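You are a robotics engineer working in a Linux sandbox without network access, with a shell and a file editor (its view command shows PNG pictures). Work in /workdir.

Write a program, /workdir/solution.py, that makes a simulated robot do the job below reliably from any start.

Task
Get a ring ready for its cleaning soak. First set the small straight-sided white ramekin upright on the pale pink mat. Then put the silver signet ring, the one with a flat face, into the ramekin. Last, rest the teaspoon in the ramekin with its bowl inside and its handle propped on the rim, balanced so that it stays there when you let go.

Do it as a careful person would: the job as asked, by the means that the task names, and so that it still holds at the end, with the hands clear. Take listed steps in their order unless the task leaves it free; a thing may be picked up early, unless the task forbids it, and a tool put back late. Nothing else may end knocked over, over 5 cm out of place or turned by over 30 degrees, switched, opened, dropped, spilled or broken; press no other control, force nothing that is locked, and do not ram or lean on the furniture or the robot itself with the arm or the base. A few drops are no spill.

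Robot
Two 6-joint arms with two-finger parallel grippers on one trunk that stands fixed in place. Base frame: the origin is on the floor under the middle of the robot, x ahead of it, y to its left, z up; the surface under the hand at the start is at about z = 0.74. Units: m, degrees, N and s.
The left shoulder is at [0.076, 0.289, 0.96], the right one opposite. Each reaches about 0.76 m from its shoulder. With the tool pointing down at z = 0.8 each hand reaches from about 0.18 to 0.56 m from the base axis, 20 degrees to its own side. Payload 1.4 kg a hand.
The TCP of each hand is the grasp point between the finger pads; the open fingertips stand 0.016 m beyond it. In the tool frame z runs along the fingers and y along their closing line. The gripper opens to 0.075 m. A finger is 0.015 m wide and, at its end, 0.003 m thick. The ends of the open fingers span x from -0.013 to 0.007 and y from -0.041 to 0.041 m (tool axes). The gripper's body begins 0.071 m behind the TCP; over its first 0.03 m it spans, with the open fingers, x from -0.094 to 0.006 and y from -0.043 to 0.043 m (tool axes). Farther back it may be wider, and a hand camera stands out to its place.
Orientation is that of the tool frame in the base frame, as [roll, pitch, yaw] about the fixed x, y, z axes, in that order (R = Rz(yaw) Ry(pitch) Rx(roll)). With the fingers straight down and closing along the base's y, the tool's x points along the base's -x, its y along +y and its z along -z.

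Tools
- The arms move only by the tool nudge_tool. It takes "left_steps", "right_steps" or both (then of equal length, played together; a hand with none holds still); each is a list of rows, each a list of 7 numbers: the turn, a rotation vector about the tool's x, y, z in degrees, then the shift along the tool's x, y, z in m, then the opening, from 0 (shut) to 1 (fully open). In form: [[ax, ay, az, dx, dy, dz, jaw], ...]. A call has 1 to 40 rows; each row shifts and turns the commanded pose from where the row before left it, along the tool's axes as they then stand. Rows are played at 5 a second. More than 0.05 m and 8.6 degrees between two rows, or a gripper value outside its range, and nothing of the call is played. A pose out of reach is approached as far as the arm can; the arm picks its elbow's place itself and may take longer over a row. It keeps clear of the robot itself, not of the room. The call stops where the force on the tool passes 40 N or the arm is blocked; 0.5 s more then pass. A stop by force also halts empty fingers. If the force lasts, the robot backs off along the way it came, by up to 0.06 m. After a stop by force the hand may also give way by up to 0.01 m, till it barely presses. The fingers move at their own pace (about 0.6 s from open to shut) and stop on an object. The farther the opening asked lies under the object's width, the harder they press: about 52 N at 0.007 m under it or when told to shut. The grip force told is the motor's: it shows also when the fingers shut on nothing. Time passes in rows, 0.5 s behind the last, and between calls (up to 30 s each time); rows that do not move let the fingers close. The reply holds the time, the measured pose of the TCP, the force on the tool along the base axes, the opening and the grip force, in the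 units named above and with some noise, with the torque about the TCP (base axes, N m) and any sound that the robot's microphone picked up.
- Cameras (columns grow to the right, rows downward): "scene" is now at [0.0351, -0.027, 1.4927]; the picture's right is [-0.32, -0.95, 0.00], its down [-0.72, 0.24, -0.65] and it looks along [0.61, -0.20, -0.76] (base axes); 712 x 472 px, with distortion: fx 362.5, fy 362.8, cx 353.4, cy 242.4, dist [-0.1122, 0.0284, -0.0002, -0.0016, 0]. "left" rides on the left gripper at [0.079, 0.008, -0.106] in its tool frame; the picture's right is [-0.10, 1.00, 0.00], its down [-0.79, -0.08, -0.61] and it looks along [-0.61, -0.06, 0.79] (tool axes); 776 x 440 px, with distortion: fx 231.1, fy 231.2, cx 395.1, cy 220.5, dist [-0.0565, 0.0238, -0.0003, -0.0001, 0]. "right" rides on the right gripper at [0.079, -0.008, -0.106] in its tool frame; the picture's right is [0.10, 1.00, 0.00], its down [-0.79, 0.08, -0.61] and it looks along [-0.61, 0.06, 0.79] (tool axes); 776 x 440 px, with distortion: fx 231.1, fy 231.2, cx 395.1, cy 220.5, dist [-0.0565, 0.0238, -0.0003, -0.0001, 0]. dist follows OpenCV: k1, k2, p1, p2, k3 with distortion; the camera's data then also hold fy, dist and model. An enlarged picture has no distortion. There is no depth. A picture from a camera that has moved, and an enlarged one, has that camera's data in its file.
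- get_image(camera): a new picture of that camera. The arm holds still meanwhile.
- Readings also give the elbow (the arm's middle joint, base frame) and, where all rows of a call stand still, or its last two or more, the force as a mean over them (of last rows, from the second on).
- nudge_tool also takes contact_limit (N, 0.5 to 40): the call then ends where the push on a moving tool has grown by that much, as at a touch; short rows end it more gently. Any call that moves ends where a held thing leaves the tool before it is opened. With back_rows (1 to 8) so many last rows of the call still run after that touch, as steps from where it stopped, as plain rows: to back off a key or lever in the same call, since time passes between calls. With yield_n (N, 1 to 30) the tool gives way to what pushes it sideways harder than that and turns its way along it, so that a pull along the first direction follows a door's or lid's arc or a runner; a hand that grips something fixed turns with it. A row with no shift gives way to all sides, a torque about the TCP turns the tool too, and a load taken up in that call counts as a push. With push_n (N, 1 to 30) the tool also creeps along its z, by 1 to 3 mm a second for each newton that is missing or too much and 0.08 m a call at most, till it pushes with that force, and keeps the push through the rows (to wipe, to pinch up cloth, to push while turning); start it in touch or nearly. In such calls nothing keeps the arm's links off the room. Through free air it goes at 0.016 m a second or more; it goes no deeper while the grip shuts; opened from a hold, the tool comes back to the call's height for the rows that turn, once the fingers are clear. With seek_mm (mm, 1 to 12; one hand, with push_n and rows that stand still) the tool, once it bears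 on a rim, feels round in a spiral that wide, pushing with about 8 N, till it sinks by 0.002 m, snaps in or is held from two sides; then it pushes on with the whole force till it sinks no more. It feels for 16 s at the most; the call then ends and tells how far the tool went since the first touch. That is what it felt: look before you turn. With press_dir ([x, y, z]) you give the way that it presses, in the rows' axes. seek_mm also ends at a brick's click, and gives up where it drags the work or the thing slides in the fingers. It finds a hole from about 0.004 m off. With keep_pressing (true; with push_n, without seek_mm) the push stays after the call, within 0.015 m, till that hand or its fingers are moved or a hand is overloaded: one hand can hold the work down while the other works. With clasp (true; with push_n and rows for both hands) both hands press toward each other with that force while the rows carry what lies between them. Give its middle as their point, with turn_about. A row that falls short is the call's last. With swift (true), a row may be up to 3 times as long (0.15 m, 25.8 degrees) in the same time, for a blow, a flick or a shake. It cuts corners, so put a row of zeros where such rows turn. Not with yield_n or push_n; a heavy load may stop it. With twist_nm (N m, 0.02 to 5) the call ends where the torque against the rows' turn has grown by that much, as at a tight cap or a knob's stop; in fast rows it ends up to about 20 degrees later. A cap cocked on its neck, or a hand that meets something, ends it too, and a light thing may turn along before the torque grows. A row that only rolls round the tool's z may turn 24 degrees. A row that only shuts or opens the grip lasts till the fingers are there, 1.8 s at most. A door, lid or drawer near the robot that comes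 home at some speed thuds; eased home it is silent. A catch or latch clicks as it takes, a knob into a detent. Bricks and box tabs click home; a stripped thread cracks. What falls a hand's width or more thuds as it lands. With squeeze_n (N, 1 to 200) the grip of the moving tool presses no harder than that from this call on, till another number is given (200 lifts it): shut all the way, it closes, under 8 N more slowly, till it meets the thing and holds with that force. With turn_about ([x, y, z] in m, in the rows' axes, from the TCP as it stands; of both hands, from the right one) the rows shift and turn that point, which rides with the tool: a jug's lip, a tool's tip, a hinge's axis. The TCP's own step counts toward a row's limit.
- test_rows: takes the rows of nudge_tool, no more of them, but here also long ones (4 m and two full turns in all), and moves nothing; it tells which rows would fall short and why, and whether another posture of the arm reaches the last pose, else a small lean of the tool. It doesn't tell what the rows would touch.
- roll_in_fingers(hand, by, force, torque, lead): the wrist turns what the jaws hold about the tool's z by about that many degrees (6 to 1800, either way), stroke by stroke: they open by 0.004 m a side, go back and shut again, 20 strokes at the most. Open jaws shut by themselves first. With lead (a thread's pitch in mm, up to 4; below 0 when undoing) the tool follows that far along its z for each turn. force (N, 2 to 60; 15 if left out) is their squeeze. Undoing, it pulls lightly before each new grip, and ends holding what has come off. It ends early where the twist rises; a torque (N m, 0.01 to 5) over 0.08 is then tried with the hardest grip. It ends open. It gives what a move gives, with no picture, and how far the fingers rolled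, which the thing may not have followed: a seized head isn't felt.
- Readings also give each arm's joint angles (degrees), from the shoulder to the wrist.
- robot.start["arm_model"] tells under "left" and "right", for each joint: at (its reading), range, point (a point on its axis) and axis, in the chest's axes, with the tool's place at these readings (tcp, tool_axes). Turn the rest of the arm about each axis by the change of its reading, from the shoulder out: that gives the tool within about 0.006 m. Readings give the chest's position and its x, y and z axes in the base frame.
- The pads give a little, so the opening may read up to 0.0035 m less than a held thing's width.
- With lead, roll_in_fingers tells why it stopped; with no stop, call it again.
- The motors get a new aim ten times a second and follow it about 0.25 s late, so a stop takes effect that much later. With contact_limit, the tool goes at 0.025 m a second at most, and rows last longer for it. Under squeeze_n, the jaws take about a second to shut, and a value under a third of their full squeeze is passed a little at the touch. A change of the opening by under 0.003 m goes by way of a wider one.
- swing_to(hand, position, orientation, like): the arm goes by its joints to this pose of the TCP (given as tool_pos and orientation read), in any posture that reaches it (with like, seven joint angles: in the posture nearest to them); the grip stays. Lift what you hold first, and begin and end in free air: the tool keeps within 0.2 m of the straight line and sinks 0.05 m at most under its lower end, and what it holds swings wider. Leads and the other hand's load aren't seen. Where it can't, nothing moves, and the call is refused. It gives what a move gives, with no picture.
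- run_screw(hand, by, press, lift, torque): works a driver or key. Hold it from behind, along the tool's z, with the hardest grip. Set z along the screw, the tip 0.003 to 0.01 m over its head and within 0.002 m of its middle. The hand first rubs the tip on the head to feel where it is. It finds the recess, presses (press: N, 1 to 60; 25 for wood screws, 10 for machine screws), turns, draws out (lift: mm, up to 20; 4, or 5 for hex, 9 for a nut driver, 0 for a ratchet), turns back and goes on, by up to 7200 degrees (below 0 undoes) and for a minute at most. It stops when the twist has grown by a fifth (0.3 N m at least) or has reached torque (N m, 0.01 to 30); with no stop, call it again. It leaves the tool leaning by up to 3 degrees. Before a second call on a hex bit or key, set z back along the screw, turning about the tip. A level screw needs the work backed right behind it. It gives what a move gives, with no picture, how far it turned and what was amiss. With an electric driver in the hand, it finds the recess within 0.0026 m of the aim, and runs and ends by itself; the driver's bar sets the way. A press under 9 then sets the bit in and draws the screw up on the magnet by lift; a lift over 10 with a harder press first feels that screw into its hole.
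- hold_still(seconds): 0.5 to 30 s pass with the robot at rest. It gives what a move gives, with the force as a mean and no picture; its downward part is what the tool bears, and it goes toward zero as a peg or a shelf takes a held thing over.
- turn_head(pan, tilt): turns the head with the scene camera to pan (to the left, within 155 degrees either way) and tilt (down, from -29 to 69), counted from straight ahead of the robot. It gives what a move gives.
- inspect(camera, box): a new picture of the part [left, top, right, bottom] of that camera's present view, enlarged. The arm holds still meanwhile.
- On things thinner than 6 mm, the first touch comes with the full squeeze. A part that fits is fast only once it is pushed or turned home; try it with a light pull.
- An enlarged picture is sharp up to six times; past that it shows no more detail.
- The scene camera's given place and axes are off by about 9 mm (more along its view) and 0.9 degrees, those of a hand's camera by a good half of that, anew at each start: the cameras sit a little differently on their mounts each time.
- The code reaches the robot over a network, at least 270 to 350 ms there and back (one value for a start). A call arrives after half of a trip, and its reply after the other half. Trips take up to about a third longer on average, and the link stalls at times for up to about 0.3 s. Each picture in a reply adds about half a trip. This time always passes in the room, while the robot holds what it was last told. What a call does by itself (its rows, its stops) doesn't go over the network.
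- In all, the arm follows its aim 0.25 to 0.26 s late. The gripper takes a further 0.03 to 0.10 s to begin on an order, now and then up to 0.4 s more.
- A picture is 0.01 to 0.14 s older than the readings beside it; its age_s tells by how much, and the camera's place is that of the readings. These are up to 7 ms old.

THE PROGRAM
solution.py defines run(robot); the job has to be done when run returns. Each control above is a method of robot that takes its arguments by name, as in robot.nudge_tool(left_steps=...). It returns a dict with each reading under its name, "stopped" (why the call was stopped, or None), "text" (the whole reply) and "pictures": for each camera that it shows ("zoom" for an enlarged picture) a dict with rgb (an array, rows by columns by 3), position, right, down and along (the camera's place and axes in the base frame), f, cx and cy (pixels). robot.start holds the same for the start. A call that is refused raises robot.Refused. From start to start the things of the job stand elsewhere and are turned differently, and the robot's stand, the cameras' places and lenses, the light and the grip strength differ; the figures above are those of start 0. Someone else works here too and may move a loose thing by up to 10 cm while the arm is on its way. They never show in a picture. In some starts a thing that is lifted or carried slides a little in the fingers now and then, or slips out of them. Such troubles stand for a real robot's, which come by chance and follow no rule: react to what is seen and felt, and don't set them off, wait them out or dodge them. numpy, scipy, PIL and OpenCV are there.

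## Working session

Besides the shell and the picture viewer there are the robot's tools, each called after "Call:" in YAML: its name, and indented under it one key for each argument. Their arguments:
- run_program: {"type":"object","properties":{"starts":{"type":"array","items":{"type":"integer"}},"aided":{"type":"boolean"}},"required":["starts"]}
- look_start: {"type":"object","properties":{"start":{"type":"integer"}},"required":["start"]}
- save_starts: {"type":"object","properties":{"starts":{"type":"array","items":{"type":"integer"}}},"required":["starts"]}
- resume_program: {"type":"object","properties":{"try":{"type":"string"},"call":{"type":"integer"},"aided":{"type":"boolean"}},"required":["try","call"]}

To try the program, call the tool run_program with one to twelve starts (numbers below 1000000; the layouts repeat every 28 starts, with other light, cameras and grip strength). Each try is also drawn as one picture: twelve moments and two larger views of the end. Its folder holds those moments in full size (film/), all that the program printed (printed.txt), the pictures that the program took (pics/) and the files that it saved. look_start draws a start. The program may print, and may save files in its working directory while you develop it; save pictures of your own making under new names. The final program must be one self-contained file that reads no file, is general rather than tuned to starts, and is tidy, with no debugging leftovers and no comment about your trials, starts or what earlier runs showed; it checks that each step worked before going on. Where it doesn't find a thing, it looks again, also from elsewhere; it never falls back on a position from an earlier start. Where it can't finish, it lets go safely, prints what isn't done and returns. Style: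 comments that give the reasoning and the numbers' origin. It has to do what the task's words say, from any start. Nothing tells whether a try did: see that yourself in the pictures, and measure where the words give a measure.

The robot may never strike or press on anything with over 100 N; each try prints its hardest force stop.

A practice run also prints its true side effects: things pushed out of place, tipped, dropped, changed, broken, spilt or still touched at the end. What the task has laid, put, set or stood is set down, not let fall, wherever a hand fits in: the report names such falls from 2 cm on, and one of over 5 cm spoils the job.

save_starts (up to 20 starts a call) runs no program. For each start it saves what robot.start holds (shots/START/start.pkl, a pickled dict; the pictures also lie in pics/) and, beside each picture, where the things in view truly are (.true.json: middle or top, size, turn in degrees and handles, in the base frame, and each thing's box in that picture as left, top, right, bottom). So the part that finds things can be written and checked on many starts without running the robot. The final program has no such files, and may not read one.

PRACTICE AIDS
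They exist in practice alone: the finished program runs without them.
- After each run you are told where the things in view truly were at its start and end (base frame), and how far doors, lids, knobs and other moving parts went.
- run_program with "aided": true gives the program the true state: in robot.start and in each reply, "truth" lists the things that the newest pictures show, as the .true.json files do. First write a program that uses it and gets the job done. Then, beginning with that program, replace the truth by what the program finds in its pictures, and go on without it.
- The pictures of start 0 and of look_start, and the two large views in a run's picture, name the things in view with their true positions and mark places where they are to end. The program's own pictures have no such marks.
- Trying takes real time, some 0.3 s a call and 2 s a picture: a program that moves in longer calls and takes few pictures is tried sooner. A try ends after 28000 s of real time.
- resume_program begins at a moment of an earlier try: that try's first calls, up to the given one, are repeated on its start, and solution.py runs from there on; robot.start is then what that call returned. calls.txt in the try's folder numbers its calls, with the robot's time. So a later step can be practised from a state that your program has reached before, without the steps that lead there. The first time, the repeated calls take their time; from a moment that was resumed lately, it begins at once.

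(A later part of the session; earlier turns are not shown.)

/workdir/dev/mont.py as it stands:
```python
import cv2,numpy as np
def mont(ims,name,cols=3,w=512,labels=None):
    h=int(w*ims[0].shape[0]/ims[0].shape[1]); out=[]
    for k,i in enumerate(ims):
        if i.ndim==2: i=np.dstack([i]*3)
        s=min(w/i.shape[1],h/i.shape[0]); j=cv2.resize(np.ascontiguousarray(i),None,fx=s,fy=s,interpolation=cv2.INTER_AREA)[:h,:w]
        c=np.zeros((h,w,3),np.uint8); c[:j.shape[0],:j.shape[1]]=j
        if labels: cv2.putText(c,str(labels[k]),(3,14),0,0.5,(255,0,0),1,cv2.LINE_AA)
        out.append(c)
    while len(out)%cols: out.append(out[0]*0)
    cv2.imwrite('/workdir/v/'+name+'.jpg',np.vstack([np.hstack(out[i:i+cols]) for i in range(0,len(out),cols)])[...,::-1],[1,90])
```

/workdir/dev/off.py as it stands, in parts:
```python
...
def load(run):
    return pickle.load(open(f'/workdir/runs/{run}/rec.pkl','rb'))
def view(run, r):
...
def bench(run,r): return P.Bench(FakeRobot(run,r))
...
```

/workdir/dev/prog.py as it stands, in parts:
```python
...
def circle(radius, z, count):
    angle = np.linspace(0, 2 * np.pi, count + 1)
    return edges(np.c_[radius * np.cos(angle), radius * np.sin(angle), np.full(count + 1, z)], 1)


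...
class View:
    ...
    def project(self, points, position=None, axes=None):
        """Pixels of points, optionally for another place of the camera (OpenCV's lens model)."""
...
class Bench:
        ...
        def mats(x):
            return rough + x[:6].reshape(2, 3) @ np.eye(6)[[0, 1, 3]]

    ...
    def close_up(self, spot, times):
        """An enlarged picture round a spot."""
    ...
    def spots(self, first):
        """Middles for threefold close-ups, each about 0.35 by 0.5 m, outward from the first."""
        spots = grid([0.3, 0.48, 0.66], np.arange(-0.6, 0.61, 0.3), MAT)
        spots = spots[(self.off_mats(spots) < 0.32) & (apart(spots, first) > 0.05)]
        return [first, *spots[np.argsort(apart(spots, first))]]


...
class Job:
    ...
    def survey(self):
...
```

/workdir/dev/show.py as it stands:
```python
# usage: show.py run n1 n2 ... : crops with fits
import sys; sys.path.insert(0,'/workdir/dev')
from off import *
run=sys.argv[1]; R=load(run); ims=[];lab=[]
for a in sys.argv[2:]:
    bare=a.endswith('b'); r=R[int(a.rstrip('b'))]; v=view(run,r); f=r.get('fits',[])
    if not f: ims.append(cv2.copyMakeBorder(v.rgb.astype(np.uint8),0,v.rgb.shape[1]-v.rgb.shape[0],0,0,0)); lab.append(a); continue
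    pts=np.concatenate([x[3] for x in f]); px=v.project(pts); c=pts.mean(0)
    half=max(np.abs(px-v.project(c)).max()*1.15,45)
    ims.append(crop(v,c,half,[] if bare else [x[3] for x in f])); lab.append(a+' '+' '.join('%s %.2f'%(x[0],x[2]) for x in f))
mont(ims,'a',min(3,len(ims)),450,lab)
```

```bash
cd /workdir; sed -n 1,48p runs/016_start6/out.txt | cut -c1-150; python3 dev/show.py 016_start6 2 3 2b 3b 48 33
```

```text
    0 c0       TRUE ramekin (0.219, 0.201, 0.763) 152.0 3
    0 c0       TRUE ring (0.224, 0.336, 0.748) -143.0 0
    0 c0       TRUE spoon (0.342, 0.564, 0.747) -137.0 0
    4 c1   move left (122.6 407.5 956.2 | 60 0 -0) err (0.2 -0.8 1.2 | -0 0 -0) F [0.5, -2.5, -1.0] w 0.0203
    7 c2   move right (177.1 -257.1 954.8 | 20 0 0) err (-0.3 0.2 -0.2 | 0 0 0) F [3.1, 1.0, 2.9] w 0.0199
    9 c4   pic 0 scene 
    9 c4 BENCH 275 (130.3 239.5 744.0 | 44 0 0) (411.5 84.1 744.0 | 134 0 0)
    9 c4   locate left 218 shift [-2.8 20.6  0.4] skew [ 2.3  3.4 -0.6]
    9 c4   locate right 252 shift [-1.8 18.5 -3.6] skew [-0.3  0.4 -3.4]
    9 c5   pic 1 scene zoom
    9 c5   anywhere ramekin 0.82 (216.4 220.8 744.0 | 0 0 0) 0.33 (208.7 213.9 744.0 | 0 0 0)
    9 c5   fit ramekin 0.82 (216.4 220.8 744.0 | 0 0 0)
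    9 c5 TRANSFER ramekin (216.4 220.8 744.0 | 0 0 0)
    9 c5   ROUTE ramekin ('right', 'hold', '(33.0 -0.0 14.0 | 90 20 0)', 'goal', '(391.5 94.1 744.0 | 315 0 0)')
   15 c6   move right (191.4 63.6 918.2 | 90 10 0) err (-1.1 -1.0 -1.8 | -0 -0 0) F [-2.1, -5.7, -1.9] w 0.0747
   17 c7   move right (248.9 219.5 826.1 | 90 20 0) err (-0.5 -1.3 -2.9 | -0 -0 0) F [1.3, 7.2, 2.4] w 0.0747
   17 c8   pic 2 right 
   17 c8   locate right 112 shift [ -2.2  19.8 -18.1] skew [-0.6 -0.1 -3.3]
   17 c8   fit ramekin 0.43 (224.6 221.3 744.0 | 0 0 0)
   19 c9   grip 0.03 -> 0.0296 (248.6 220.6 811.1 | 90 19 -0)
   21 c10   move right (257.7 221.7 792.9 | 90 20 -0) err (0.1 0.4 -1.1 | -0 -0 -0) F [-1.8, -2.5, 1.4] w 0.0296
   21 c11   pic 3 right 
   21 c11   fit ramekin 0.37 (225.6 221.1 744.0 | 0 0 0)
   21 c11   SETBACK in confirm the ramekin is not where it was
   23 c12   move right (257.9 221.2 816.7 | 90 20 -0) err (0.2 -0.5 -2.3 | -0 -0 0) F [2.4, 4.7, -1.2] w 0.0296
   25 c13   move right (198.7 64.6 918.8 | 90 10 -0) err (0.2 -0.3 -1.2 | -0 0 -0) F [-0.3, -2.1, -0.5] w 0.0296
   29 c14   move right (177.8 -257.8 955.3 | 20 0 -0) err (0.5 -0.5 0.3 | 0 0 -0) F [1.8, 1.1, 2.1] w 0.0198
   29 c15   pic 4 scene 
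   29 c15 BENCH 275 (130.2 240.1 744.0 | 44 0 0) (411.3 84.7 744.0 | 133 0 0)
   29 c16   pic 5 scene zoom
   29 c16   anywhere ramekin 0.85 (216.6 221.1 744.0 | 0 0 0) 0.23 (363.8 379.4 744.0 | 0 0 0)
   29 c16   fit ramekin 0.85 (216.6 221.1 744.0 | 0 0 0)
   29 c16 TRANSFER ramekin (216.6 221.1 744.0 | 0 0 0)
   29 c16   ROUTE ramekin ('right', 'hold', '(31.9 8.5 14.0 | 105 20 0)', 'goal', '(391.3 94.7 744.0 | 300 0 0)')
   36 c17   move right (190.9 68.7 918.8 | 105 10 0) err (-1.0 -2.0 -1.2 | -0 -0 0) F [-1.6, -5.8, -2.0] w 0.0747
   39 c18   move right (248.8 227.6 821.8 | 105 19 0) err (0.3 -2.0 -7.2 | 0 -1 0) F [2.8, 8.8, -0.3] w 0.0747
   39 c19   pic 6 right 
   39 c19   locate right 102 shift [ -3.8  20.4 -19.1] skew [-1.3 -0.4 -3.4]
   39 c19   fit ramekin 0.47 (224.9 223.3 744.0 | 0 0 0)
   41 c20   grip 0.03 -> 0.0297 (247.2 226.9 818.9 | 105 18 1)
   42 c21   move right (257.5 231.4 795.0 | 105 20 -0) err (0.8 -0.4 1.0 | 0 0 -0) F [3.0, 7.0, 0.3] w 0.0297
   42 c22   pic 7 right 
   42 c22   fit ramekin 0.31 (227.9 223.8 744.0 | 0 0 0)
   42 c22   SETBACK in confirm the ramekin is not where it was
   44 c23   move right (255.9 230.3 815.2 | 105 20 0) err (-1.6 -1.1 -3.8 | 0 -0 0) F [-3.5, -7.5, -1.3] w 0.0297
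   47 c24   move right (196.5 70.7 918.3 | 105 10 0) err (-0.7 -0.5 -1.7 | 0 0 0) F [3.8, 7.7, 3.3] w 0.0297
   52 c25   move right (176.8 -257.5 955.5 | 20 0 -0) err (-0.5 -0.3 0.5 | -0 0 -0) F [1.2, 1.6, 2.2] w 0.0198
   52 c26   pic 8 scene 
```

View /workdir/v/a.jpg

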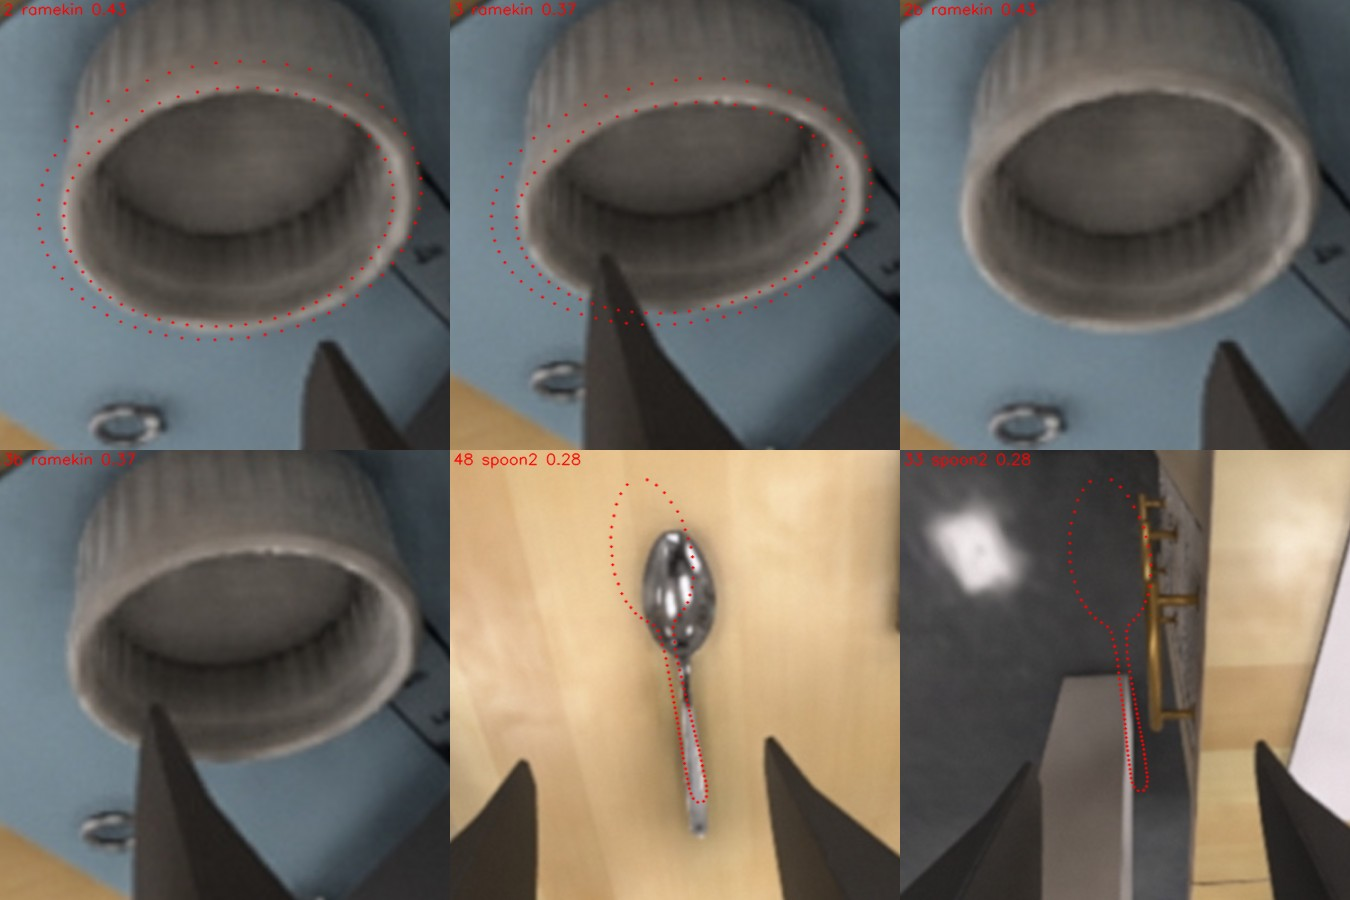

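```bash
cd /workdir; cat > dev/lm.py <<'EOF'
import sys; sys.path.insert(0,'/workdir/dev')
from off import *
run=sys.argv[1]; R=load(run); ims=[]
for a in sys.argv[2:]:
    r=R[int(a)]; v=view(run,r); c=r['cam']
    lm=c[4] if len(c)>3 else bench(run,r).landmarks
    im=v.rgb.astype(np.uint8).copy()
    for u in v.project(lm[:,0]):
        if abs(u).max()<3000: cv2.circle(im,(int(u[0]),int(u[1])),1,(255,0,0),-1)
    im=cv2.copyMakeBorder(im,0,480-im.shape[0],0,780-im.shape[1],0); ims.append(im)
if len(ims)%2: ims.append(0*ims[0])
cv2.imwrite('/workdir/v/a.jpg',np.vstack([np.hstack(ims[i:i+2]) for i in range(0,len(ims),2)])[...,::-1])
EOF
python3 dev/lm.py 016_start6 0 2 17 19
```

```text
(no output)
```

View /workdir/v/a.jpg

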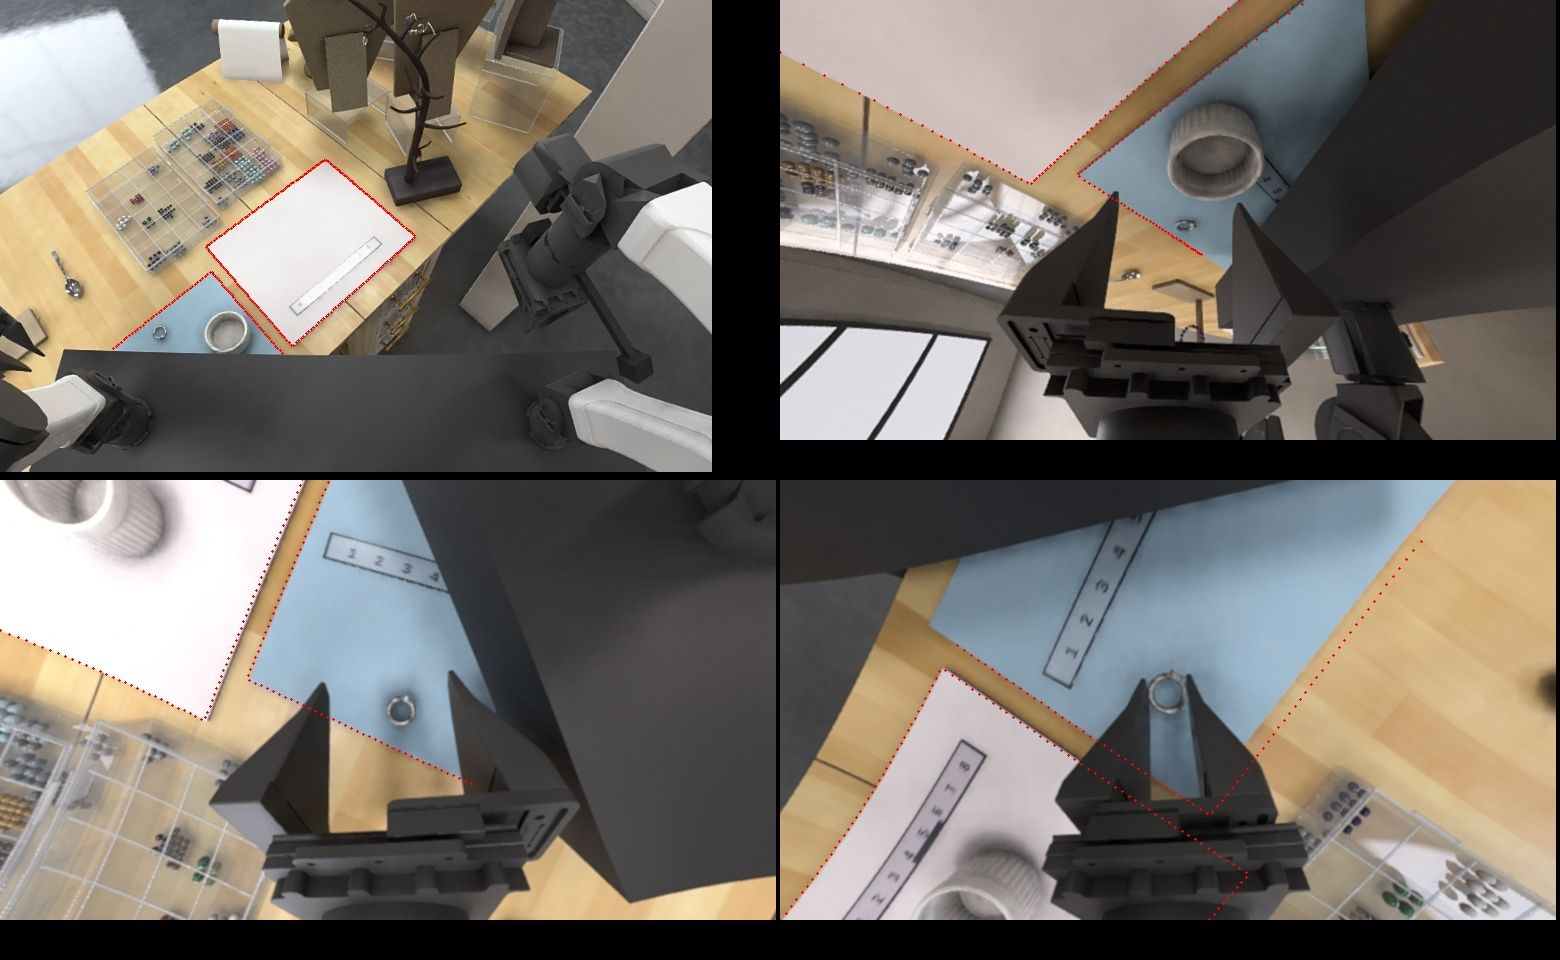

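```bash
cd /workdir; cp -r src src_016; cat dev/prog.py > solution.py; cat >> solution.py <<'EOF'

def run(robot):
    job = Job(robot)
    job.survey()
    for spot in job.bench.spots(job.bench.mats[0]):
        job.bench.close_up(spot, 3)
EOF
cat dev/tail.py >> solution.py; tail -20 solution.py
```

```text
            if job.next_step():
                print('Done: the ramekin is on the pink mat, with the ring in it and the spoon propped on its rim.')
                return
        except (Setback, robot.Refused) as trouble:
            print(f'Looking again, as {trouble}.')
    print('Not finished: ' + '; '.join(job.undone) + '.')

def run(robot):
    job = Job(robot)
    job.survey()
    for spot in job.bench.spots(job.bench.mats[0]):
        job.bench.close_up(spot, 3)


# ======== development tail: logging only ========
import sys as _sys
_sys.path.insert(0, '/workdir/dev')
import spy as _spy
run = _spy.wrap(globals())
_ROUNDS = 10
```

Call:
run_program:
  starts: [0,1,2,3,4,5,6,7,8,10,11,12]
  aided: true

```text
start 0: the program ran to its end; ended at 15 s after 17 calls; force stops 0; side effects: none; picture: runs/017_start0/film.png
truly, at the start (base frame, m): bead dish middle [0.469, -0.054, 0.761], turned 84.0 degrees; pink bead mat middle [0.438, -0.298, 0.742], turned 89.0 degrees; silver signet ring middle [0.428, 0.15, 0.748], turned -99.0 degrees; bead spoon middle [0.668, 0.096, 0.747], turned 158.0 degrees; long ruler middle [0.37, 0.068, 0.745], turned 95.0 degrees; blue bead mat middle [0.408, 0.068, 0.742], turned 89.0 degrees; short ruler middle [0.35, -0.285, 0.745], turned 88.0 degrees; spring bead stopper middle [0.467, 0.15, 0.749], turned 90.0 degrees; spring bead stopper middle [0.467, 0.21, 0.749], turned 90.0 degrees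; silver loop earring middle [0.453, -0.456, 1.122], turned 90.0 degrees; silver disc earring middle [0.419, -0.509, 1.134], turned 90.0 degrees; wire script pendant middle [0.416, -0.531, 1.108], turned 90.0 degrees; purple bracelet middle [0.68, 0.295, 0.852], turned 90.0 degrees; beaded tassel earring middle [0.392, -0.561, 0.832], turned 90.0 degrees; branch earring stand middle [0.382, -0.536, 0.966], turned 90.0 degrees; bracelet arm middle [0.68, 0.27, 0.81], turned 90.0 degrees
truly, at the end (base frame, m): bead dish middle [0.469, -0.054, 0.761], turned 84.0 degrees; pink bead mat middle [0.438, -0.298, 0.742], turned 89.0 degrees; silver signet ring middle [0.428, 0.15, 0.748], turned -99.0 degrees; bead spoon middle [0.668, 0.096, 0.747], turned 158.0 degrees; short ruler middle [0.35, -0.285, 0.745], turned 88.0 degrees; silver loop earring middle [0.453, -0.456, 1.122], turned 90.0 degrees; silver disc earring middle [0.419, -0.509, 1.134], turned 90.0 degrees; wire script pendant middle [0.416, -0.531, 1.108], turned 90.0 degrees; beaded tassel earring middle [0.392, -0.561, 0.832], turned 90.0 degrees; branch earring stand middle [0.382, -0.536, 0.966], turned 90.0 degrees; ultrasonic cleaner plug middle [0.282, 0.78, 0.835], turned 90.0 degrees; measuring jug middle [0.51, 0.54, 0.812], turned 30.0 degrees; long ruler middle [0.37, 0.068, 0.745], turned 95.0 degrees
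truly, parts that move: rear top drawer slides from 0 (shut) to 305 (open) mm: 0 at the start, 0 to 0 on the way, 0 at the end

start 1: the program ran to its end; ended at 19 s after 20 calls; force stops 0; side effects: none; picture: runs/017_start1/film.png
truly, at the start (base frame, m): bead dish middle [0.384, 0.099, 0.761], turned -41.0 degrees; pink bead mat middle [0.388, -0.198, 0.742], turned 89.0 degrees; silver signet ring middle [0.441, 0.195, 0.748], turned -146.0 degrees; bead spoon middle [0.568, 0.166, 0.747], turned -10.0 degrees; long ruler middle [0.32, 0.168, 0.745], turned 95.0 degrees; blue bead mat middle [0.358, 0.168, 0.742], turned 89.0 degrees; spring bead stopper middle [0.417, 0.25, 0.749], turned 90.0 degrees; spring bead stopper middle [0.417, 0.31, 0.749], turned 90.0 degrees; short ruler middle [0.3, -0.185, 0.745], turned 88.0 degrees; silver loop earring middle [0.403, -0.356, 1.122], turned 90.0 degrees; purple bracelet middle [0.63, 0.395, 0.852], turned 90.0 degrees; bracelet arm middle [0.63, 0.37, 0.81], turned 90.0 degrees; silver disc earring middle [0.369, -0.409, 1.134], turned 90.0 degrees; measuring jug middle [0.46, 0.64, 0.812], turned 30.0 degrees; beaded tassel earring middle [0.342, -0.461, 0.832], turned 90.0 degrees; teal jar cap middle [0.6, 0.55, 0.809], turned 90.0 degrees
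truly, at the end (base frame, m): bead dish middle [0.384, 0.099, 0.761], turned -41.0 degrees; pink bead mat middle [0.388, -0.198, 0.742], turned 89.0 degrees; silver signet ring middle [0.441, 0.195, 0.748], turned -146.0 degrees; bead spoon middle [0.568, 0.166, 0.747], turned -10.0 degrees; short ruler middle [0.3, -0.185, 0.745], turned 88.0 degrees; silver loop earring middle [0.403, -0.356, 1.122], turned 90.0 degrees; silver disc earring middle [0.369, -0.409, 1.134], turned 90.0 degrees; wire script pendant middle [0.366, -0.431, 1.108], turned 90.0 degrees; beaded tassel earring middle [0.342, -0.461, 0.832], turned 90.0 degrees; branch earring stand middle [0.332, -0.436, 0.966], turned 90.0 degrees; spring bead stopper middle [0.417, 0.31, 0.749], turned 90.0 degrees; long ruler middle [0.32, 0.168, 0.745], turned 95.0 degrees; spring bead stopper middle [0.417, 0.25, 0.749], turned 90.0 degrees; red link middle [0.411, -0.541, 1.14], turned to 0.0 degrees (shut 0.0, open 75.0); blue bead mat middle [0.358, 0.168, 0.742], turned 89.0 degrees; red link middle [0.436, -0.525, 1.134], turned to 0.0 degrees (shut 0.0, open 75.0)
truly, parts that move: red link turns from 0 (shut) to 75 (open) degrees: 0 at the start, 0 to 0 on the way, 0 at the end; red link turns from 0 (shut) to 75 (open) degrees: 0 at the start, 0 to 0 on the way, 0 at the end

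start 2: the program ran to its end; ended at 17 s after 20 calls; force stops 0; side effects: none; picture: runs/017_start2/film.png
truly, at the start (base frame, m): bead dish middle [0.427, -0.029, 0.761], turned 173.0 degrees; pink bead mat middle [0.388, -0.248, 0.742], turned 89.0 degrees; silver signet ring middle [0.438, 0.044, 0.748], turned -180.0 degrees; bead spoon middle [0.645, 0.119, 0.747], turned -123.0 degrees; long ruler middle [0.32, 0.118, 0.745], turned 95.0 degrees; blue bead mat middle [0.358, 0.118, 0.742], turned 89.0 degrees; short ruler middle [0.3, -0.235, 0.745], turned 88.0 degrees; spring bead stopper middle [0.417, 0.2, 0.749], turned 90.0 degrees; spring bead stopper middle [0.417, 0.26, 0.749], turned 90.0 degrees; silver disc earring middle [0.369, -0.459, 1.134], turned 90.0 degrees; wire script pendant middle [0.366, -0.481, 1.108], turned 90.0 degrees; beaded tassel earring middle [0.342, -0.511, 0.832], turned 90.0 degrees; branch earring stand middle [0.332, -0.486, 0.966], turned 90.0 degrees; far bead box lid middle [0.679, -0.06, 0.778], turned to -0.0 degrees (shut 0.0, open 115.0); rear top drawer middle [0.377, -0.349, 0.609], slid to 0.0 (shut 0.0, open 0.305); silver link middle [0.602, -0.456, 1.078], turned to -0.1 degrees (shut 0.0, open 75.0)
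truly, at the end (base frame, m): bead dish middle [0.427, -0.029, 0.761], turned 173.0 degrees; pink bead mat middle [0.388, -0.248, 0.742], turned 89.0 degrees; silver signet ring middle [0.438, 0.044, 0.748], turned -180.0 degrees; bead spoon middle [0.645, 0.119, 0.747], turned -123.0 degrees; short ruler middle [0.3, -0.235, 0.745], turned 88.0 degrees; silver loop earring middle [0.403, -0.406, 1.122], turned 90.0 degrees; silver disc earring middle [0.369, -0.459, 1.134], turned 90.0 degrees; wire script pendant middle [0.366, -0.481, 1.108], turned 90.0 degrees; beaded tassel earring middle [0.342, -0.511, 0.832], turned 90.0 degrees; branch earring stand middle [0.332, -0.486, 0.966], turned 90.0 degrees; spring bead stopper middle [0.417, 0.26, 0.749], turned 90.0 degrees; measuring jug middle [0.46, 0.59, 0.812], turned 30.0 degrees; long ruler middle [0.32, 0.118, 0.745], turned 95.0 degrees; rear top drawer middle [0.377, -0.349, 0.609], slid to 0.0 (shut 0.0, open 0.305); spring bead stopper middle [0.417, 0.2, 0.749], turned 90.0 degrees; blue bead mat middle [0.358, 0.118, 0.742], turned 89.0 degrees
truly, parts that move: far bead box lid turns from 0 (shut) to 115 (open) degrees: -0 at the start, -0 to -0 on the way, -0 at the end; rear top drawer slides from 0 (shut) to 305 (open) mm: 0 at the start, 0 to 0 on the way, 0 at the end; silver link turns from 0 (shut) to 75 (open) degrees: -0.1 at the start, -0.1 to -0.1 on the way, -0.1 at the end; red link turns from 0 (shut) to 75 (open) degrees: 0 at the start, 0 to 0 on the way, 0 at the end; red link turns from 0 (shut) to 75 (open) degrees: 0 at the start, 0 to 0 on the way, 0 at the end

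start 3: the program ran to its end; ended at 18 s after 20 calls; force stops 0; side effects: none; picture: runs/017_start3/film.png
truly, at the start (base frame, m): bead dish middle [0.343, 0.054, 0.763], turned -61.0 degrees; pink bead mat middle [0.388, -0.248, 0.742], turned 89.0 degrees; silver signet ring middle [0.385, 0.119, 0.748], turned -108.0 degrees; bead spoon middle [0.591, 0.106, 0.747], turned -15.0 degrees; long ruler middle [0.32, 0.118, 0.745], turned 95.0 degrees; blue bead mat middle [0.358, 0.118, 0.742], turned 89.0 degrees; spring bead stopper middle [0.417, 0.2, 0.749], turned 90.0 degrees; short ruler middle [0.3, -0.235, 0.745], turned 88.0 degrees; spring bead stopper middle [0.417, 0.26, 0.749], turned 90.0 degrees; silver loop earring middle [0.403, -0.406, 1.122], turned 90.0 degrees; silver disc earring middle [0.369, -0.459, 1.134], turned 90.0 degrees; purple bracelet middle [0.63, 0.345, 0.852], turned 90.0 degrees; far bead box lid middle [0.679, -0.06, 0.778], turned to -0.0 degrees (shut 0.0, open 115.0); wire script pendant middle [0.366, -0.481, 1.108], turned 90.0 degrees; far bead box middle [0.679, -0.059, 0.758], turned 90.0 degrees; bracelet arm middle [0.63, 0.32, 0.81], turned 90.0 degrees
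truly, at the end (base frame, m): bead dish middle [0.343, 0.054, 0.763], turned -61.0 degrees; pink bead mat middle [0.388, -0.248, 0.742], turned 89.0 degrees; silver signet ring middle [0.385, 0.119, 0.748], turned -108.0 degrees; bead spoon middle [0.591, 0.106, 0.747], turned -15.0 degrees; short ruler middle [0.3, -0.235, 0.745], turned 88.0 degrees; silver loop earring middle [0.403, -0.406, 1.122], turned 90.0 degrees; silver disc earring middle [0.369, -0.459, 1.134], turned 90.0 degrees; wire script pendant middle [0.366, -0.481, 1.108], turned 90.0 degrees; beaded tassel earring middle [0.342, -0.511, 0.832], turned 90.0 degrees; branch earring stand middle [0.332, -0.486, 0.966], turned 90.0 degrees; spring bead stopper middle [0.417, 0.26, 0.749], turned 90.0 degrees; measuring jug middle [0.46, 0.59, 0.812], turned 30.0 degrees; long ruler middle [0.32, 0.118, 0.745], turned 95.0 degrees; spring bead stopper middle [0.417, 0.2, 0.749], turned 90.0 degrees; rear top drawer middle [0.377, -0.349, 0.609], slid to 0.0 (shut 0.0, open 0.305); blue bead mat middle [0.358, 0.118, 0.742], turned 89.0 degrees
truly, parts that move: far bead box lid turns from 0 (shut) to 115 (open) degrees: -0 at the start, -0 to -0 on the way, -0 at the end; rear top drawer slides from 0 (shut) to 305 (open) mm: 0 at the start, 0 to 0 on the way, 0 at the end

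start 4: the program ran to its end; ended at 19 s after 20 calls; force stops 0; side effects: none; picture: runs/017_start4/film.png
truly, at the start (base frame, m): bead dish middle [0.422, -0.005, 0.761], turned 104.0 degrees; pink bead mat middle [0.388, -0.248, 0.742], turned 89.0 degrees; silver signet ring middle [0.458, 0.078, 0.748], turned -104.0 degrees; bead spoon middle [0.605, 0.121, 0.747], turned -90.0 degrees; long ruler middle [0.32, 0.118, 0.745], turned 95.0 degrees; blue bead mat middle [0.358, 0.118, 0.742], turned 89.0 degrees; short ruler middle [0.3, -0.235, 0.745], turned 88.0 degrees; spring bead stopper middle [0.417, 0.2, 0.749], turned 90.0 degrees; spring bead stopper middle [0.417, 0.26, 0.749], turned 90.0 degrees; silver loop earring middle [0.403, -0.406, 1.122], turned 90.0 degrees; silver disc earring middle [0.369, -0.459, 1.134], turned 90.0 degrees; wire script pendant middle [0.366, -0.481, 1.108], turned 90.0 degrees; purple bracelet middle [0.63, 0.345, 0.852], turned 90.0 degrees; beaded tassel earring middle [0.342, -0.511, 0.832], turned 90.0 degrees; branch earring stand middle [0.332, -0.486, 0.966], turned 90.0 degrees; bracelet arm middle [0.63, 0.32, 0.81], turned 90.0 degrees
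truly, at the end (base frame, m): bead dish middle [0.422, -0.005, 0.761], turned 104.0 degrees; pink bead mat middle [0.388, -0.248, 0.742], turned 89.0 degrees; silver signet ring middle [0.458, 0.078, 0.748], turned -104.0 degrees; bead spoon middle [0.605, 0.121, 0.747], turned -90.0 degrees; short ruler middle [0.3, -0.235, 0.745], turned 88.0 degrees; silver loop earring middle [0.403, -0.406, 1.122], turned 90.0 degrees; silver disc earring middle [0.369, -0.459, 1.134], turned 90.0 degrees; wire script pendant middle [0.366, -0.481, 1.108], turned 90.0 degrees; beaded tassel earring middle [0.342, -0.511, 0.832], turned 90.0 degrees; branch earring stand middle [0.332, -0.486, 0.966], turned 90.0 degrees; spring bead stopper middle [0.417, 0.26, 0.749], turned 90.0 degrees; long ruler middle [0.32, 0.118, 0.745], turned 95.0 degrees; measuring jug middle [0.46, 0.59, 0.812], turned 30.0 degrees; spring bead stopper middle [0.417, 0.2, 0.749], turned 90.0 degrees; rear top drawer middle [0.377, -0.349, 0.609], slid to 0.0 (shut 0.0, open 0.305); blue bead mat middle [0.358, 0.118, 0.742], turned 89.0 degrees
truly, parts that move: far bead box lid turns from 0 (shut) to 115 (open) degrees: -0 at the start, -0 to -0 on the way, -0 at the end; rear top drawer slides from 0 (shut) to 305 (open) mm: 0 at the start, 0 to 0 on the way, 0 at the end

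start 5: the program ran to its end; ended at 14 s after 17 calls; force stops 0; side effects: none; picture: runs/017_start5/film.png
truly, at the start (base frame, m): bead dish middle [0.46, -0.035, 0.761], turned -166.0 degrees; pink bead mat middle [0.438, -0.298, 0.742], turned 88.0 degrees; silver signet ring middle [0.423, 0.105, 0.748], turned 56.0 degrees; bead spoon middle [0.659, 0.081, 0.747], turned -81.0 degrees; short ruler middle [0.35, -0.286, 0.745], turned 88.0 degrees; long ruler middle [0.37, 0.068, 0.745], turned 95.0 degrees; blue bead mat middle [0.408, 0.068, 0.742], turned 89.0 degrees; spring bead stopper middle [0.467, 0.15, 0.749], turned 90.0 degrees; spring bead stopper middle [0.467, 0.21, 0.749], turned 90.0 degrees; silver loop earring middle [0.453, -0.457, 1.122], turned 90.0 degrees; silver disc earring middle [0.419, -0.509, 1.134], turned 90.0 degrees; wire script pendant middle [0.416, -0.531, 1.108], turned 90.0 degrees; beaded tassel earring middle [0.391, -0.561, 0.832], turned 90.0 degrees; branch earring stand middle [0.382, -0.537, 0.966], turned 90.0 degrees; rear top drawer middle [0.426, -0.399, 0.609], slid to 0.0 (shut 0.0, open 0.305); purple bracelet middle [0.68, 0.295, 0.852], turned 90.0 degrees
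truly, at the end (base frame, m): bead dish middle [0.46, -0.035, 0.761], turned -166.0 degrees; pink bead mat middle [0.438, -0.298, 0.742], turned 88.0 degrees; silver signet ring middle [0.423, 0.105, 0.748], turned 56.0 degrees; bead spoon middle [0.659, 0.081, 0.747], turned -81.0 degrees; short ruler middle [0.35, -0.286, 0.745], turned 88.0 degrees; silver loop earring middle [0.453, -0.457, 1.122], turned 90.0 degrees; silver disc earring middle [0.419, -0.509, 1.134], turned 90.0 degrees; wire script pendant middle [0.416, -0.531, 1.108], turned 90.0 degrees; beaded tassel earring middle [0.391, -0.561, 0.832], turned 90.0 degrees; branch earring stand middle [0.382, -0.537, 0.966], turned 90.0 degrees; ultrasonic cleaner plug middle [0.282, 0.78, 0.835], turned 90.0 degrees; measuring jug middle [0.51, 0.54, 0.812], turned 30.0 degrees; long ruler middle [0.37, 0.068, 0.745], turned 95.0 degrees
truly, parts that move: rear top drawer slides from 0 (shut) to 305 (open) mm: 0 at the start, 0 to 0 on the way, 0 at the end; silver link turns from 0 (shut) to 75 (open) degrees: 0 at the start, 0 to 0 on the way, 0 at the end; silver link turns from 0 (shut) to 75 (open) degrees: -0.1 at the start, -0.1 to -0.1 on the way, -0.1 at the end

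start 6: the program ran to its end; ended at 17 s after 16 calls; force stops 0; side effects: none; picture: runs/017_start6/film.png
truly, at the start (base frame, m): bead dish middle [0.219, 0.201, 0.763], turned 152.0 degrees; pink bead mat middle [0.414, 0.064, 0.742], turned 133.0 degrees; silver signet ring middle [0.224, 0.336, 0.748], turned -143.0 degrees; bead spoon middle [0.342, 0.564, 0.747], turned -137.0 degrees; short ruler middle [0.344, 0.01, 0.745], turned 133.0 degrees; blue bead mat middle [0.134, 0.301, 0.742], turned 134.0 degrees; far bead box lid middle [0.487, 0.402, 0.778], turned to -0.0 degrees (shut 0.0, open 115.0); long ruler middle [0.107, 0.275, 0.745], turned 140.0 degrees; silver loop earring middle [0.537, -0.038, 1.122], turned 135.0 degrees; far bead box middle [0.487, 0.403, 0.758], turned 135.0 degrees; silver disc earring middle [0.55, -0.099, 1.134], turned 135.0 degrees; wire script pendant middle [0.564, -0.117, 1.108], turned 135.0 degrees; purple bracelet middle [0.166, 0.654, 0.852], turned 135.0 degrees; beaded tassel earring middle [0.567, -0.155, 0.832], turned 135.0 degrees; branch earring stand middle [0.543, -0.145, 0.966], turned 135.0 degrees; bracelet arm middle [0.184, 0.636, 0.81], turned 135.0 degrees
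truly, at the end (base frame, m): bead dish middle [0.219, 0.201, 0.763], turned 152.0 degrees; pink bead mat middle [0.414, 0.064, 0.742], turned 133.0 degrees; silver signet ring middle [0.224, 0.336, 0.748], turned -143.0 degrees; bead spoon middle [0.342, 0.564, 0.747], turned -137.0 degrees; blue bead mat middle [0.134, 0.301, 0.742], turned 134.0 degrees; long ruler middle [0.107, 0.275, 0.745], turned 140.0 degrees; purple bracelet middle [0.166, 0.654, 0.852], turned 135.0 degrees; bracelet arm middle [0.184, 0.636, 0.81], turned 135.0 degrees; short ruler middle [0.344, 0.01, 0.745], turned 133.0 degrees; teal jar cap middle [0.035, 0.742, 0.809], turned 135.0 degrees; far bead box lid middle [0.487, 0.402, 0.778], turned to -0.0 degrees (shut 0.0, open 115.0); far bead box middle [0.487, 0.403, 0.758], turned 135.0 degrees; branch earring stand middle [0.543, -0.145, 0.966], turned 135.0 degrees; beaded tassel earring middle [0.567, -0.155, 0.832], turned 135.0 degrees; wire script pendant middle [0.564, -0.117, 1.108], turned 135.0 degrees; silver disc earring middle [0.55, -0.099, 1.134], turned 135.0 degrees
truly, parts that move: far bead box lid turns from 0 (shut) to 115 (open) degrees: -0 at the start, -0 to -0 on the way, -0 at the end

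start 7: the program ran to its end; ended at 16 s after 17 calls; force stops 0; side effects: none; picture: runs/017_start7/film.png
truly, at the start (base frame, m): bead dish middle [0.407, -0.024, 0.761], turned 169.0 degrees; pink bead mat middle [0.388, -0.298, 0.742], turned 88.0 degrees; silver signet ring middle [0.44, 0.053, 0.748], turned 156.0 degrees; bead spoon middle [0.626, 0.082, 0.747], turned -60.0 degrees; short ruler middle [0.3, -0.286, 0.745], turned 88.0 degrees; long ruler middle [0.32, 0.068, 0.745], turned 95.0 degrees; blue bead mat middle [0.358, 0.068, 0.742], turned 89.0 degrees; spring bead stopper middle [0.417, 0.15, 0.749], turned 90.0 degrees; spring bead stopper middle [0.417, 0.21, 0.749], turned 90.0 degrees; silver loop earring middle [0.403, -0.457, 1.122], turned 90.0 degrees; silver disc earring middle [0.369, -0.509, 1.134], turned 90.0 degrees; far bead box lid middle [0.679, -0.11, 0.778], turned to -0.0 degrees (shut 0.0, open 115.0); far bead box middle [0.679, -0.109, 0.758], turned 90.0 degrees; beaded tassel earring middle [0.341, -0.561, 0.832], turned 90.0 degrees; rear top drawer middle [0.376, -0.399, 0.609], slid to 0.0 (shut 0.0, open 0.305); branch earring stand middle [0.332, -0.537, 0.966], turned 90.0 degrees
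truly, at the end (base frame, m): bead dish middle [0.407, -0.024, 0.761], turned 169.0 degrees; pink bead mat middle [0.388, -0.298, 0.742], turned 88.0 degrees; silver signet ring middle [0.44, 0.053, 0.748], turned 156.0 degrees; bead spoon middle [0.626, 0.082, 0.747], turned -60.0 degrees; short ruler middle [0.3, -0.286, 0.745], turned 88.0 degrees; silver loop earring middle [0.403, -0.457, 1.122], turned 90.0 degrees; wire script pendant middle [0.366, -0.531, 1.108], turned 90.0 degrees; beaded tassel earring middle [0.341, -0.561, 0.832], turned 90.0 degrees; branch earring stand middle [0.332, -0.537, 0.966], turned 90.0 degrees; measuring jug middle [0.46, 0.54, 0.812], turned 30.0 degrees; spring bead stopper middle [0.417, 0.21, 0.749], turned 90.0 degrees; ultrasonic cleaner plug middle [0.232, 0.78, 0.835], turned 90.0 degrees; long ruler middle [0.32, 0.068, 0.745], turned 95.0 degrees; rear top drawer middle [0.376, -0.399, 0.609], slid to 0.0 (shut 0.0, open 0.305); spring bead stopper middle [0.417, 0.15, 0.749], turned 90.0 degrees; blue bead mat middle [0.358, 0.068, 0.742], turned 89.0 degrees
truly, parts that move: far bead box lid turns from 0 (shut) to 115 (open) degrees: -0 at the start, -0 to -0 on the way, -0 at the end; rear top drawer slides from 0 (shut) to 305 (open) mm: 0 at the start, 0 to 0 on the way, 0 at the end

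start 8: the program ran to its end; ended at 19 s after 20 calls; force stops 0; side effects: none; picture: runs/017_start8/film.png
truly, at the start (base frame, m): bead dish middle [0.341, 0.13, 0.763], turned -70.0 degrees; pink bead mat middle [0.388, -0.198, 0.742], turned 88.0 degrees; silver signet ring middle [0.376, 0.075, 0.748], turned 91.0 degrees; bead spoon middle [0.556, 0.164, 0.747], turned -118.0 degrees; spring bead stopper middle [0.417, 0.25, 0.749], turned 90.0 degrees; spring bead stopper middle [0.417, 0.31, 0.749], turned 90.0 degrees; long ruler middle [0.32, 0.168, 0.745], turned 95.0 degrees; blue bead mat middle [0.358, 0.168, 0.742], turned 89.0 degrees; short ruler middle [0.3, -0.186, 0.745], turned 88.0 degrees; purple bracelet middle [0.63, 0.395, 0.852], turned 90.0 degrees; silver loop earring middle [0.403, -0.357, 1.122], turned 90.0 degrees; bracelet arm middle [0.63, 0.37, 0.81], turned 90.0 degrees; silver disc earring middle [0.369, -0.409, 1.134], turned 90.0 degrees; teal jar cap middle [0.6, 0.55, 0.809], turned 90.0 degrees; measuring jug middle [0.46, 0.64, 0.812], turned 30.0 degrees; teal bead jar middle [0.6, 0.55, 0.776], turned 90.0 degrees
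truly, at the end (base frame, m): bead dish middle [0.341, 0.13, 0.763], turned -70.0 degrees; pink bead mat middle [0.388, -0.198, 0.742], turned 88.0 degrees; silver signet ring middle [0.376, 0.075, 0.748], turned 91.0 degrees; bead spoon middle [0.556, 0.164, 0.747], turned -118.0 degrees; short ruler middle [0.3, -0.186, 0.745], turned 88.0 degrees; silver loop earring middle [0.403, -0.357, 1.122], turned 90.0 degrees; silver disc earring middle [0.369, -0.409, 1.134], turned 90.0 degrees; wire script pendant middle [0.366, -0.431, 1.108], turned 90.0 degrees; beaded tassel earring middle [0.341, -0.461, 0.832], turned 90.0 degrees; branch earring stand middle [0.332, -0.437, 0.966], turned 90.0 degrees; spring bead stopper middle [0.417, 0.31, 0.749], turned 90.0 degrees; long ruler middle [0.32, 0.168, 0.745], turned 95.0 degrees; red link middle [0.41, -0.541, 1.14], turned to 0.0 degrees (shut 0.0, open 75.0); red link middle [0.435, -0.525, 1.134], turned to 0.0 degrees (shut 0.0, open 75.0); spring bead stopper middle [0.417, 0.25, 0.749], turned 90.0 degrees; square shouldered easel middle [0.431, -0.582, 1.0], turned 66.0 degrees
truly, parts that move: rear top drawer slides from 0 (shut) to 305 (open) mm: 0 at the start, 0 to 0 on the way, 0 at the end; red link turns from 0 (shut) to 75 (open) degrees: 0 at the start, 0 to 0 on the way, 0 at the end; red link turns from 0 (shut) to 75 (open) degrees: 0 at the start, 0 to 0 on the way, 0 at the end

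start 10: the program ran to its end; ended at 19 s after 20 calls; force stops 0; side effects: none; picture: runs/017_start10/film.png
truly, at the start (base frame, m): bead dish middle [0.412, 0.028, 0.761], turned -141.0 degrees; pink bead mat middle [0.388, -0.198, 0.742], turned 89.0 degrees; silver signet ring middle [0.419, 0.137, 0.748], turned 8.0 degrees; bead spoon middle [0.616, 0.184, 0.747], turned -52.0 degrees; long ruler middle [0.32, 0.168, 0.745], turned 95.0 degrees; short ruler middle [0.3, -0.185, 0.745], turned 88.0 degrees; blue bead mat middle [0.358, 0.168, 0.742], turned 89.0 degrees; spring bead stopper middle [0.417, 0.25, 0.749], turned 90.0 degrees; spring bead stopper middle [0.417, 0.31, 0.749], turned 90.0 degrees; beaded tassel earring middle [0.342, -0.461, 0.832], turned 90.0 degrees; branch earring stand middle [0.332, -0.436, 0.966], turned 90.0 degrees; rear top drawer middle [0.377, -0.299, 0.609], slid to 0.0 (shut 0.0, open 0.305); silver link middle [0.574, -0.434, 1.075], turned to 0.0 degrees (shut 0.0, open 75.0); silver link middle [0.602, -0.406, 1.078], turned to -0.1 degrees (shut 0.0, open 75.0); purple bracelet middle [0.63, 0.395, 0.852], turned 90.0 degrees; far bead box lid middle [0.679, -0.01, 0.778], turned to -0.0 degrees (shut 0.0, open 115.0)
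truly, at the end (base frame, m): bead dish middle [0.412, 0.028, 0.761], turned -141.0 degrees; pink bead mat middle [0.388, -0.198, 0.742], turned 89.0 degrees; silver signet ring middle [0.419, 0.137, 0.748], turned 8.0 degrees; bead spoon middle [0.616, 0.184, 0.747], turned -52.0 degrees; short ruler middle [0.3, -0.185, 0.745], turned 88.0 degrees; silver loop earring middle [0.403, -0.356, 1.122], turned 90.0 degrees; wire script pendant middle [0.366, -0.431, 1.108], turned 90.0 degrees; silver disc earring middle [0.369, -0.409, 1.134], turned 90.0 degrees; beaded tassel earring middle [0.342, -0.461, 0.832], turned 90.0 degrees; branch earring stand middle [0.332, -0.436, 0.966], turned 90.0 degrees; spring bead stopper middle [0.417, 0.31, 0.749], turned 90.0 degrees; long ruler middle [0.32, 0.168, 0.745], turned 95.0 degrees; spring bead stopper middle [0.417, 0.25, 0.749], turned 90.0 degrees; blue bead mat middle [0.358, 0.168, 0.742], turned 89.0 degrees; square shouldered easel middle [0.431, -0.582, 1.0], turned 66.0 degrees; rear top drawer middle [0.377, -0.299, 0.609], slid to 0.0 (shut 0.0, open 0.305)
truly, parts that move: rear top drawer slides from 0 (shut) to 305 (open) mm: 0 at the start, 0 to 0 on the way, 0 at the end; silver link turns from 0 (shut) to 75 (open) degrees: 0 at the start, 0 to 0 on the way, 0 at the end; silver link turns from 0 (shut) to 75 (open) degrees: -0.1 at the start, -0.1 to -0.1 on the way, -0.1 at the end; far bead box lid turns from 0 (shut) to 115 (open) degrees: -0 at the start, -0 to -0 on the way, -0 at the end; red link turns from 0 (shut) to 75 (open) degrees: 0 at the start, 0 to 0 on the way, 0 at the end; red link turns from 0 (shut) to 75 (open) degrees: 0 at the start, 0 to 0 on the way, 0 at the end

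start 11: the program ran to its end; ended at 19 s after 20 calls; force stops 0; side effects: none; picture: runs/017_start11/film.png
truly, at the start (base frame, m): bead dish middle [0.343, 0.053, 0.763], turned 42.0 degrees; pink bead mat middle [0.388, -0.248, 0.742], turned 88.0 degrees; silver signet ring middle [0.439, 0.089, 0.748], turned -144.0 degrees; bead spoon middle [0.614, 0.093, 0.747], turned 11.0 degrees; short ruler middle [0.3, -0.236, 0.745], turned 88.0 degrees; long ruler middle [0.32, 0.118, 0.745], turned 95.0 degrees; blue bead mat middle [0.358, 0.118, 0.742], turned 89.0 degrees; spring bead stopper middle [0.417, 0.2, 0.749], turned 90.0 degrees; spring bead stopper middle [0.417, 0.26, 0.749], turned 90.0 degrees; silver loop earring middle [0.403, -0.407, 1.122], turned 90.0 degrees; silver disc earring middle [0.369, -0.459, 1.134], turned 90.0 degrees; wire script pendant middle [0.366, -0.481, 1.108], turned 90.0 degrees; purple bracelet middle [0.63, 0.345, 0.852], turned 90.0 degrees; far bead box lid middle [0.679, -0.06, 0.778], turned to -0.0 degrees (shut 0.0, open 115.0); beaded tassel earring middle [0.341, -0.511, 0.832], turned 90.0 degrees; branch earring stand middle [0.332, -0.487, 0.966], turned 90.0 degrees
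truly, at the end (base frame, m): bead dish middle [0.343, 0.053, 0.763], turned 42.0 degrees; pink bead mat middle [0.388, -0.248, 0.742], turned 88.0 degrees; silver signet ring middle [0.439, 0.089, 0.748], turned -144.0 degrees; bead spoon middle [0.614, 0.093, 0.747], turned 11.0 degrees; short ruler middle [0.3, -0.236, 0.745], turned 88.0 degrees; silver loop earring middle [0.403, -0.407, 1.122], turned 90.0 degrees; silver disc earring middle [0.369, -0.459, 1.134], turned 90.0 degrees; wire script pendant middle [0.366, -0.481, 1.108], turned 90.0 degrees; beaded tassel earring middle [0.341, -0.511, 0.832], turned 90.0 degrees; branch earring stand middle [0.332, -0.487, 0.966], turned 90.0 degrees; spring bead stopper middle [0.417, 0.26, 0.749], turned 90.0 degrees; measuring jug middle [0.46, 0.59, 0.812], turned 30.0 degrees; long ruler middle [0.32, 0.118, 0.745], turned 95.0 degrees; spring bead stopper middle [0.417, 0.2, 0.749], turned 90.0 degrees; rear top drawer middle [0.376, -0.349, 0.609], slid to 0.0 (shut 0.0, open 0.305); blue bead mat middle [0.358, 0.118, 0.742], turned 89.0 degrees
truly, parts that move: far bead box lid turns from 0 (shut) to 115 (open) degrees: -0 at the start, -0 to -0 on the way, -0 at the end; rear top drawer slides from 0 (shut) to 305 (open) mm: 0 at the start, 0 to 0 on the way, 0 at the end

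start 12: the program ran to its end; ended at 19 s after 20 calls; force stops 0; side effects: none; picture: runs/017_start12/film.png
truly, at the start (base frame, m): bead dish middle [0.39, 0.004, 0.761], turned -136.0 degrees; pink bead mat middle [0.388, -0.248, 0.742], turned 89.0 degrees; silver signet ring middle [0.401, 0.127, 0.748], turned -78.0 degrees; bead spoon middle [0.599, 0.124, 0.747], turned -143.0 degrees; long ruler middle [0.32, 0.118, 0.745], turned 95.0 degrees; blue bead mat middle [0.358, 0.118, 0.742], turned 89.0 degrees; short ruler middle [0.3, -0.235, 0.745], turned 88.0 degrees; spring bead stopper middle [0.417, 0.2, 0.749], turned 90.0 degrees; spring bead stopper middle [0.417, 0.26, 0.749], turned 90.0 degrees; silver loop earring middle [0.403, -0.406, 1.122], turned 90.0 degrees; silver disc earring middle [0.369, -0.459, 1.134], turned 90.0 degrees; purple bracelet middle [0.63, 0.345, 0.852], turned 90.0 degrees; wire script pendant middle [0.366, -0.481, 1.108], turned 90.0 degrees
truly, at the end (base frame, m): bead dish middle [0.39, 0.004, 0.761], turned -136.0 degrees; pink bead mat middle [0.388, -0.248, 0.742], turned 89.0 degrees; silver signet ring middle [0.401, 0.127, 0.748], turned -78.0 degrees; bead spoon middle [0.599, 0.124, 0.747], turned -143.0 degrees; short ruler middle [0.3, -0.235, 0.745], turned 88.0 degrees; silver loop earring middle [0.403, -0.406, 1.122], turned 90.0 degrees; silver disc earring middle [0.369, -0.459, 1.134], turned 90.0 degrees; wire script pendant middle [0.366, -0.481, 1.108], turned 90.0 degrees; beaded tassel earring middle [0.342, -0.511, 0.832], turned 90.0 degrees; branch earring stand middle [0.332, -0.486, 0.966], turned 90.0 degrees; spring bead stopper middle [0.417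, 0.26, 0.749], turned 90.0 degrees; measuring jug middle [0.46, 0.59, 0.812], turned 30.0 degrees; rear top drawer middle [0.377, -0.349, 0.609], slid to 0.0 (shut 0.0, open 0.305); long ruler middle [0.32, 0.118, 0.745], turned 95.0 degrees; spring bead stopper middle [0.417, 0.2, 0.749], turned 90.0 degrees; blue bead mat middle [0.358, 0.118, 0.742], turned 89.0 degrees
truly, parts that move: rear top drawer slides from 0 (shut) to 305 (open) mm: 0 at the start, 0 to 0 on the way, 0 at the end; red link turns from 0 (shut) to 75 (open) degrees: 0 at the start, 0 to 0 on the way, 0 at the end
```

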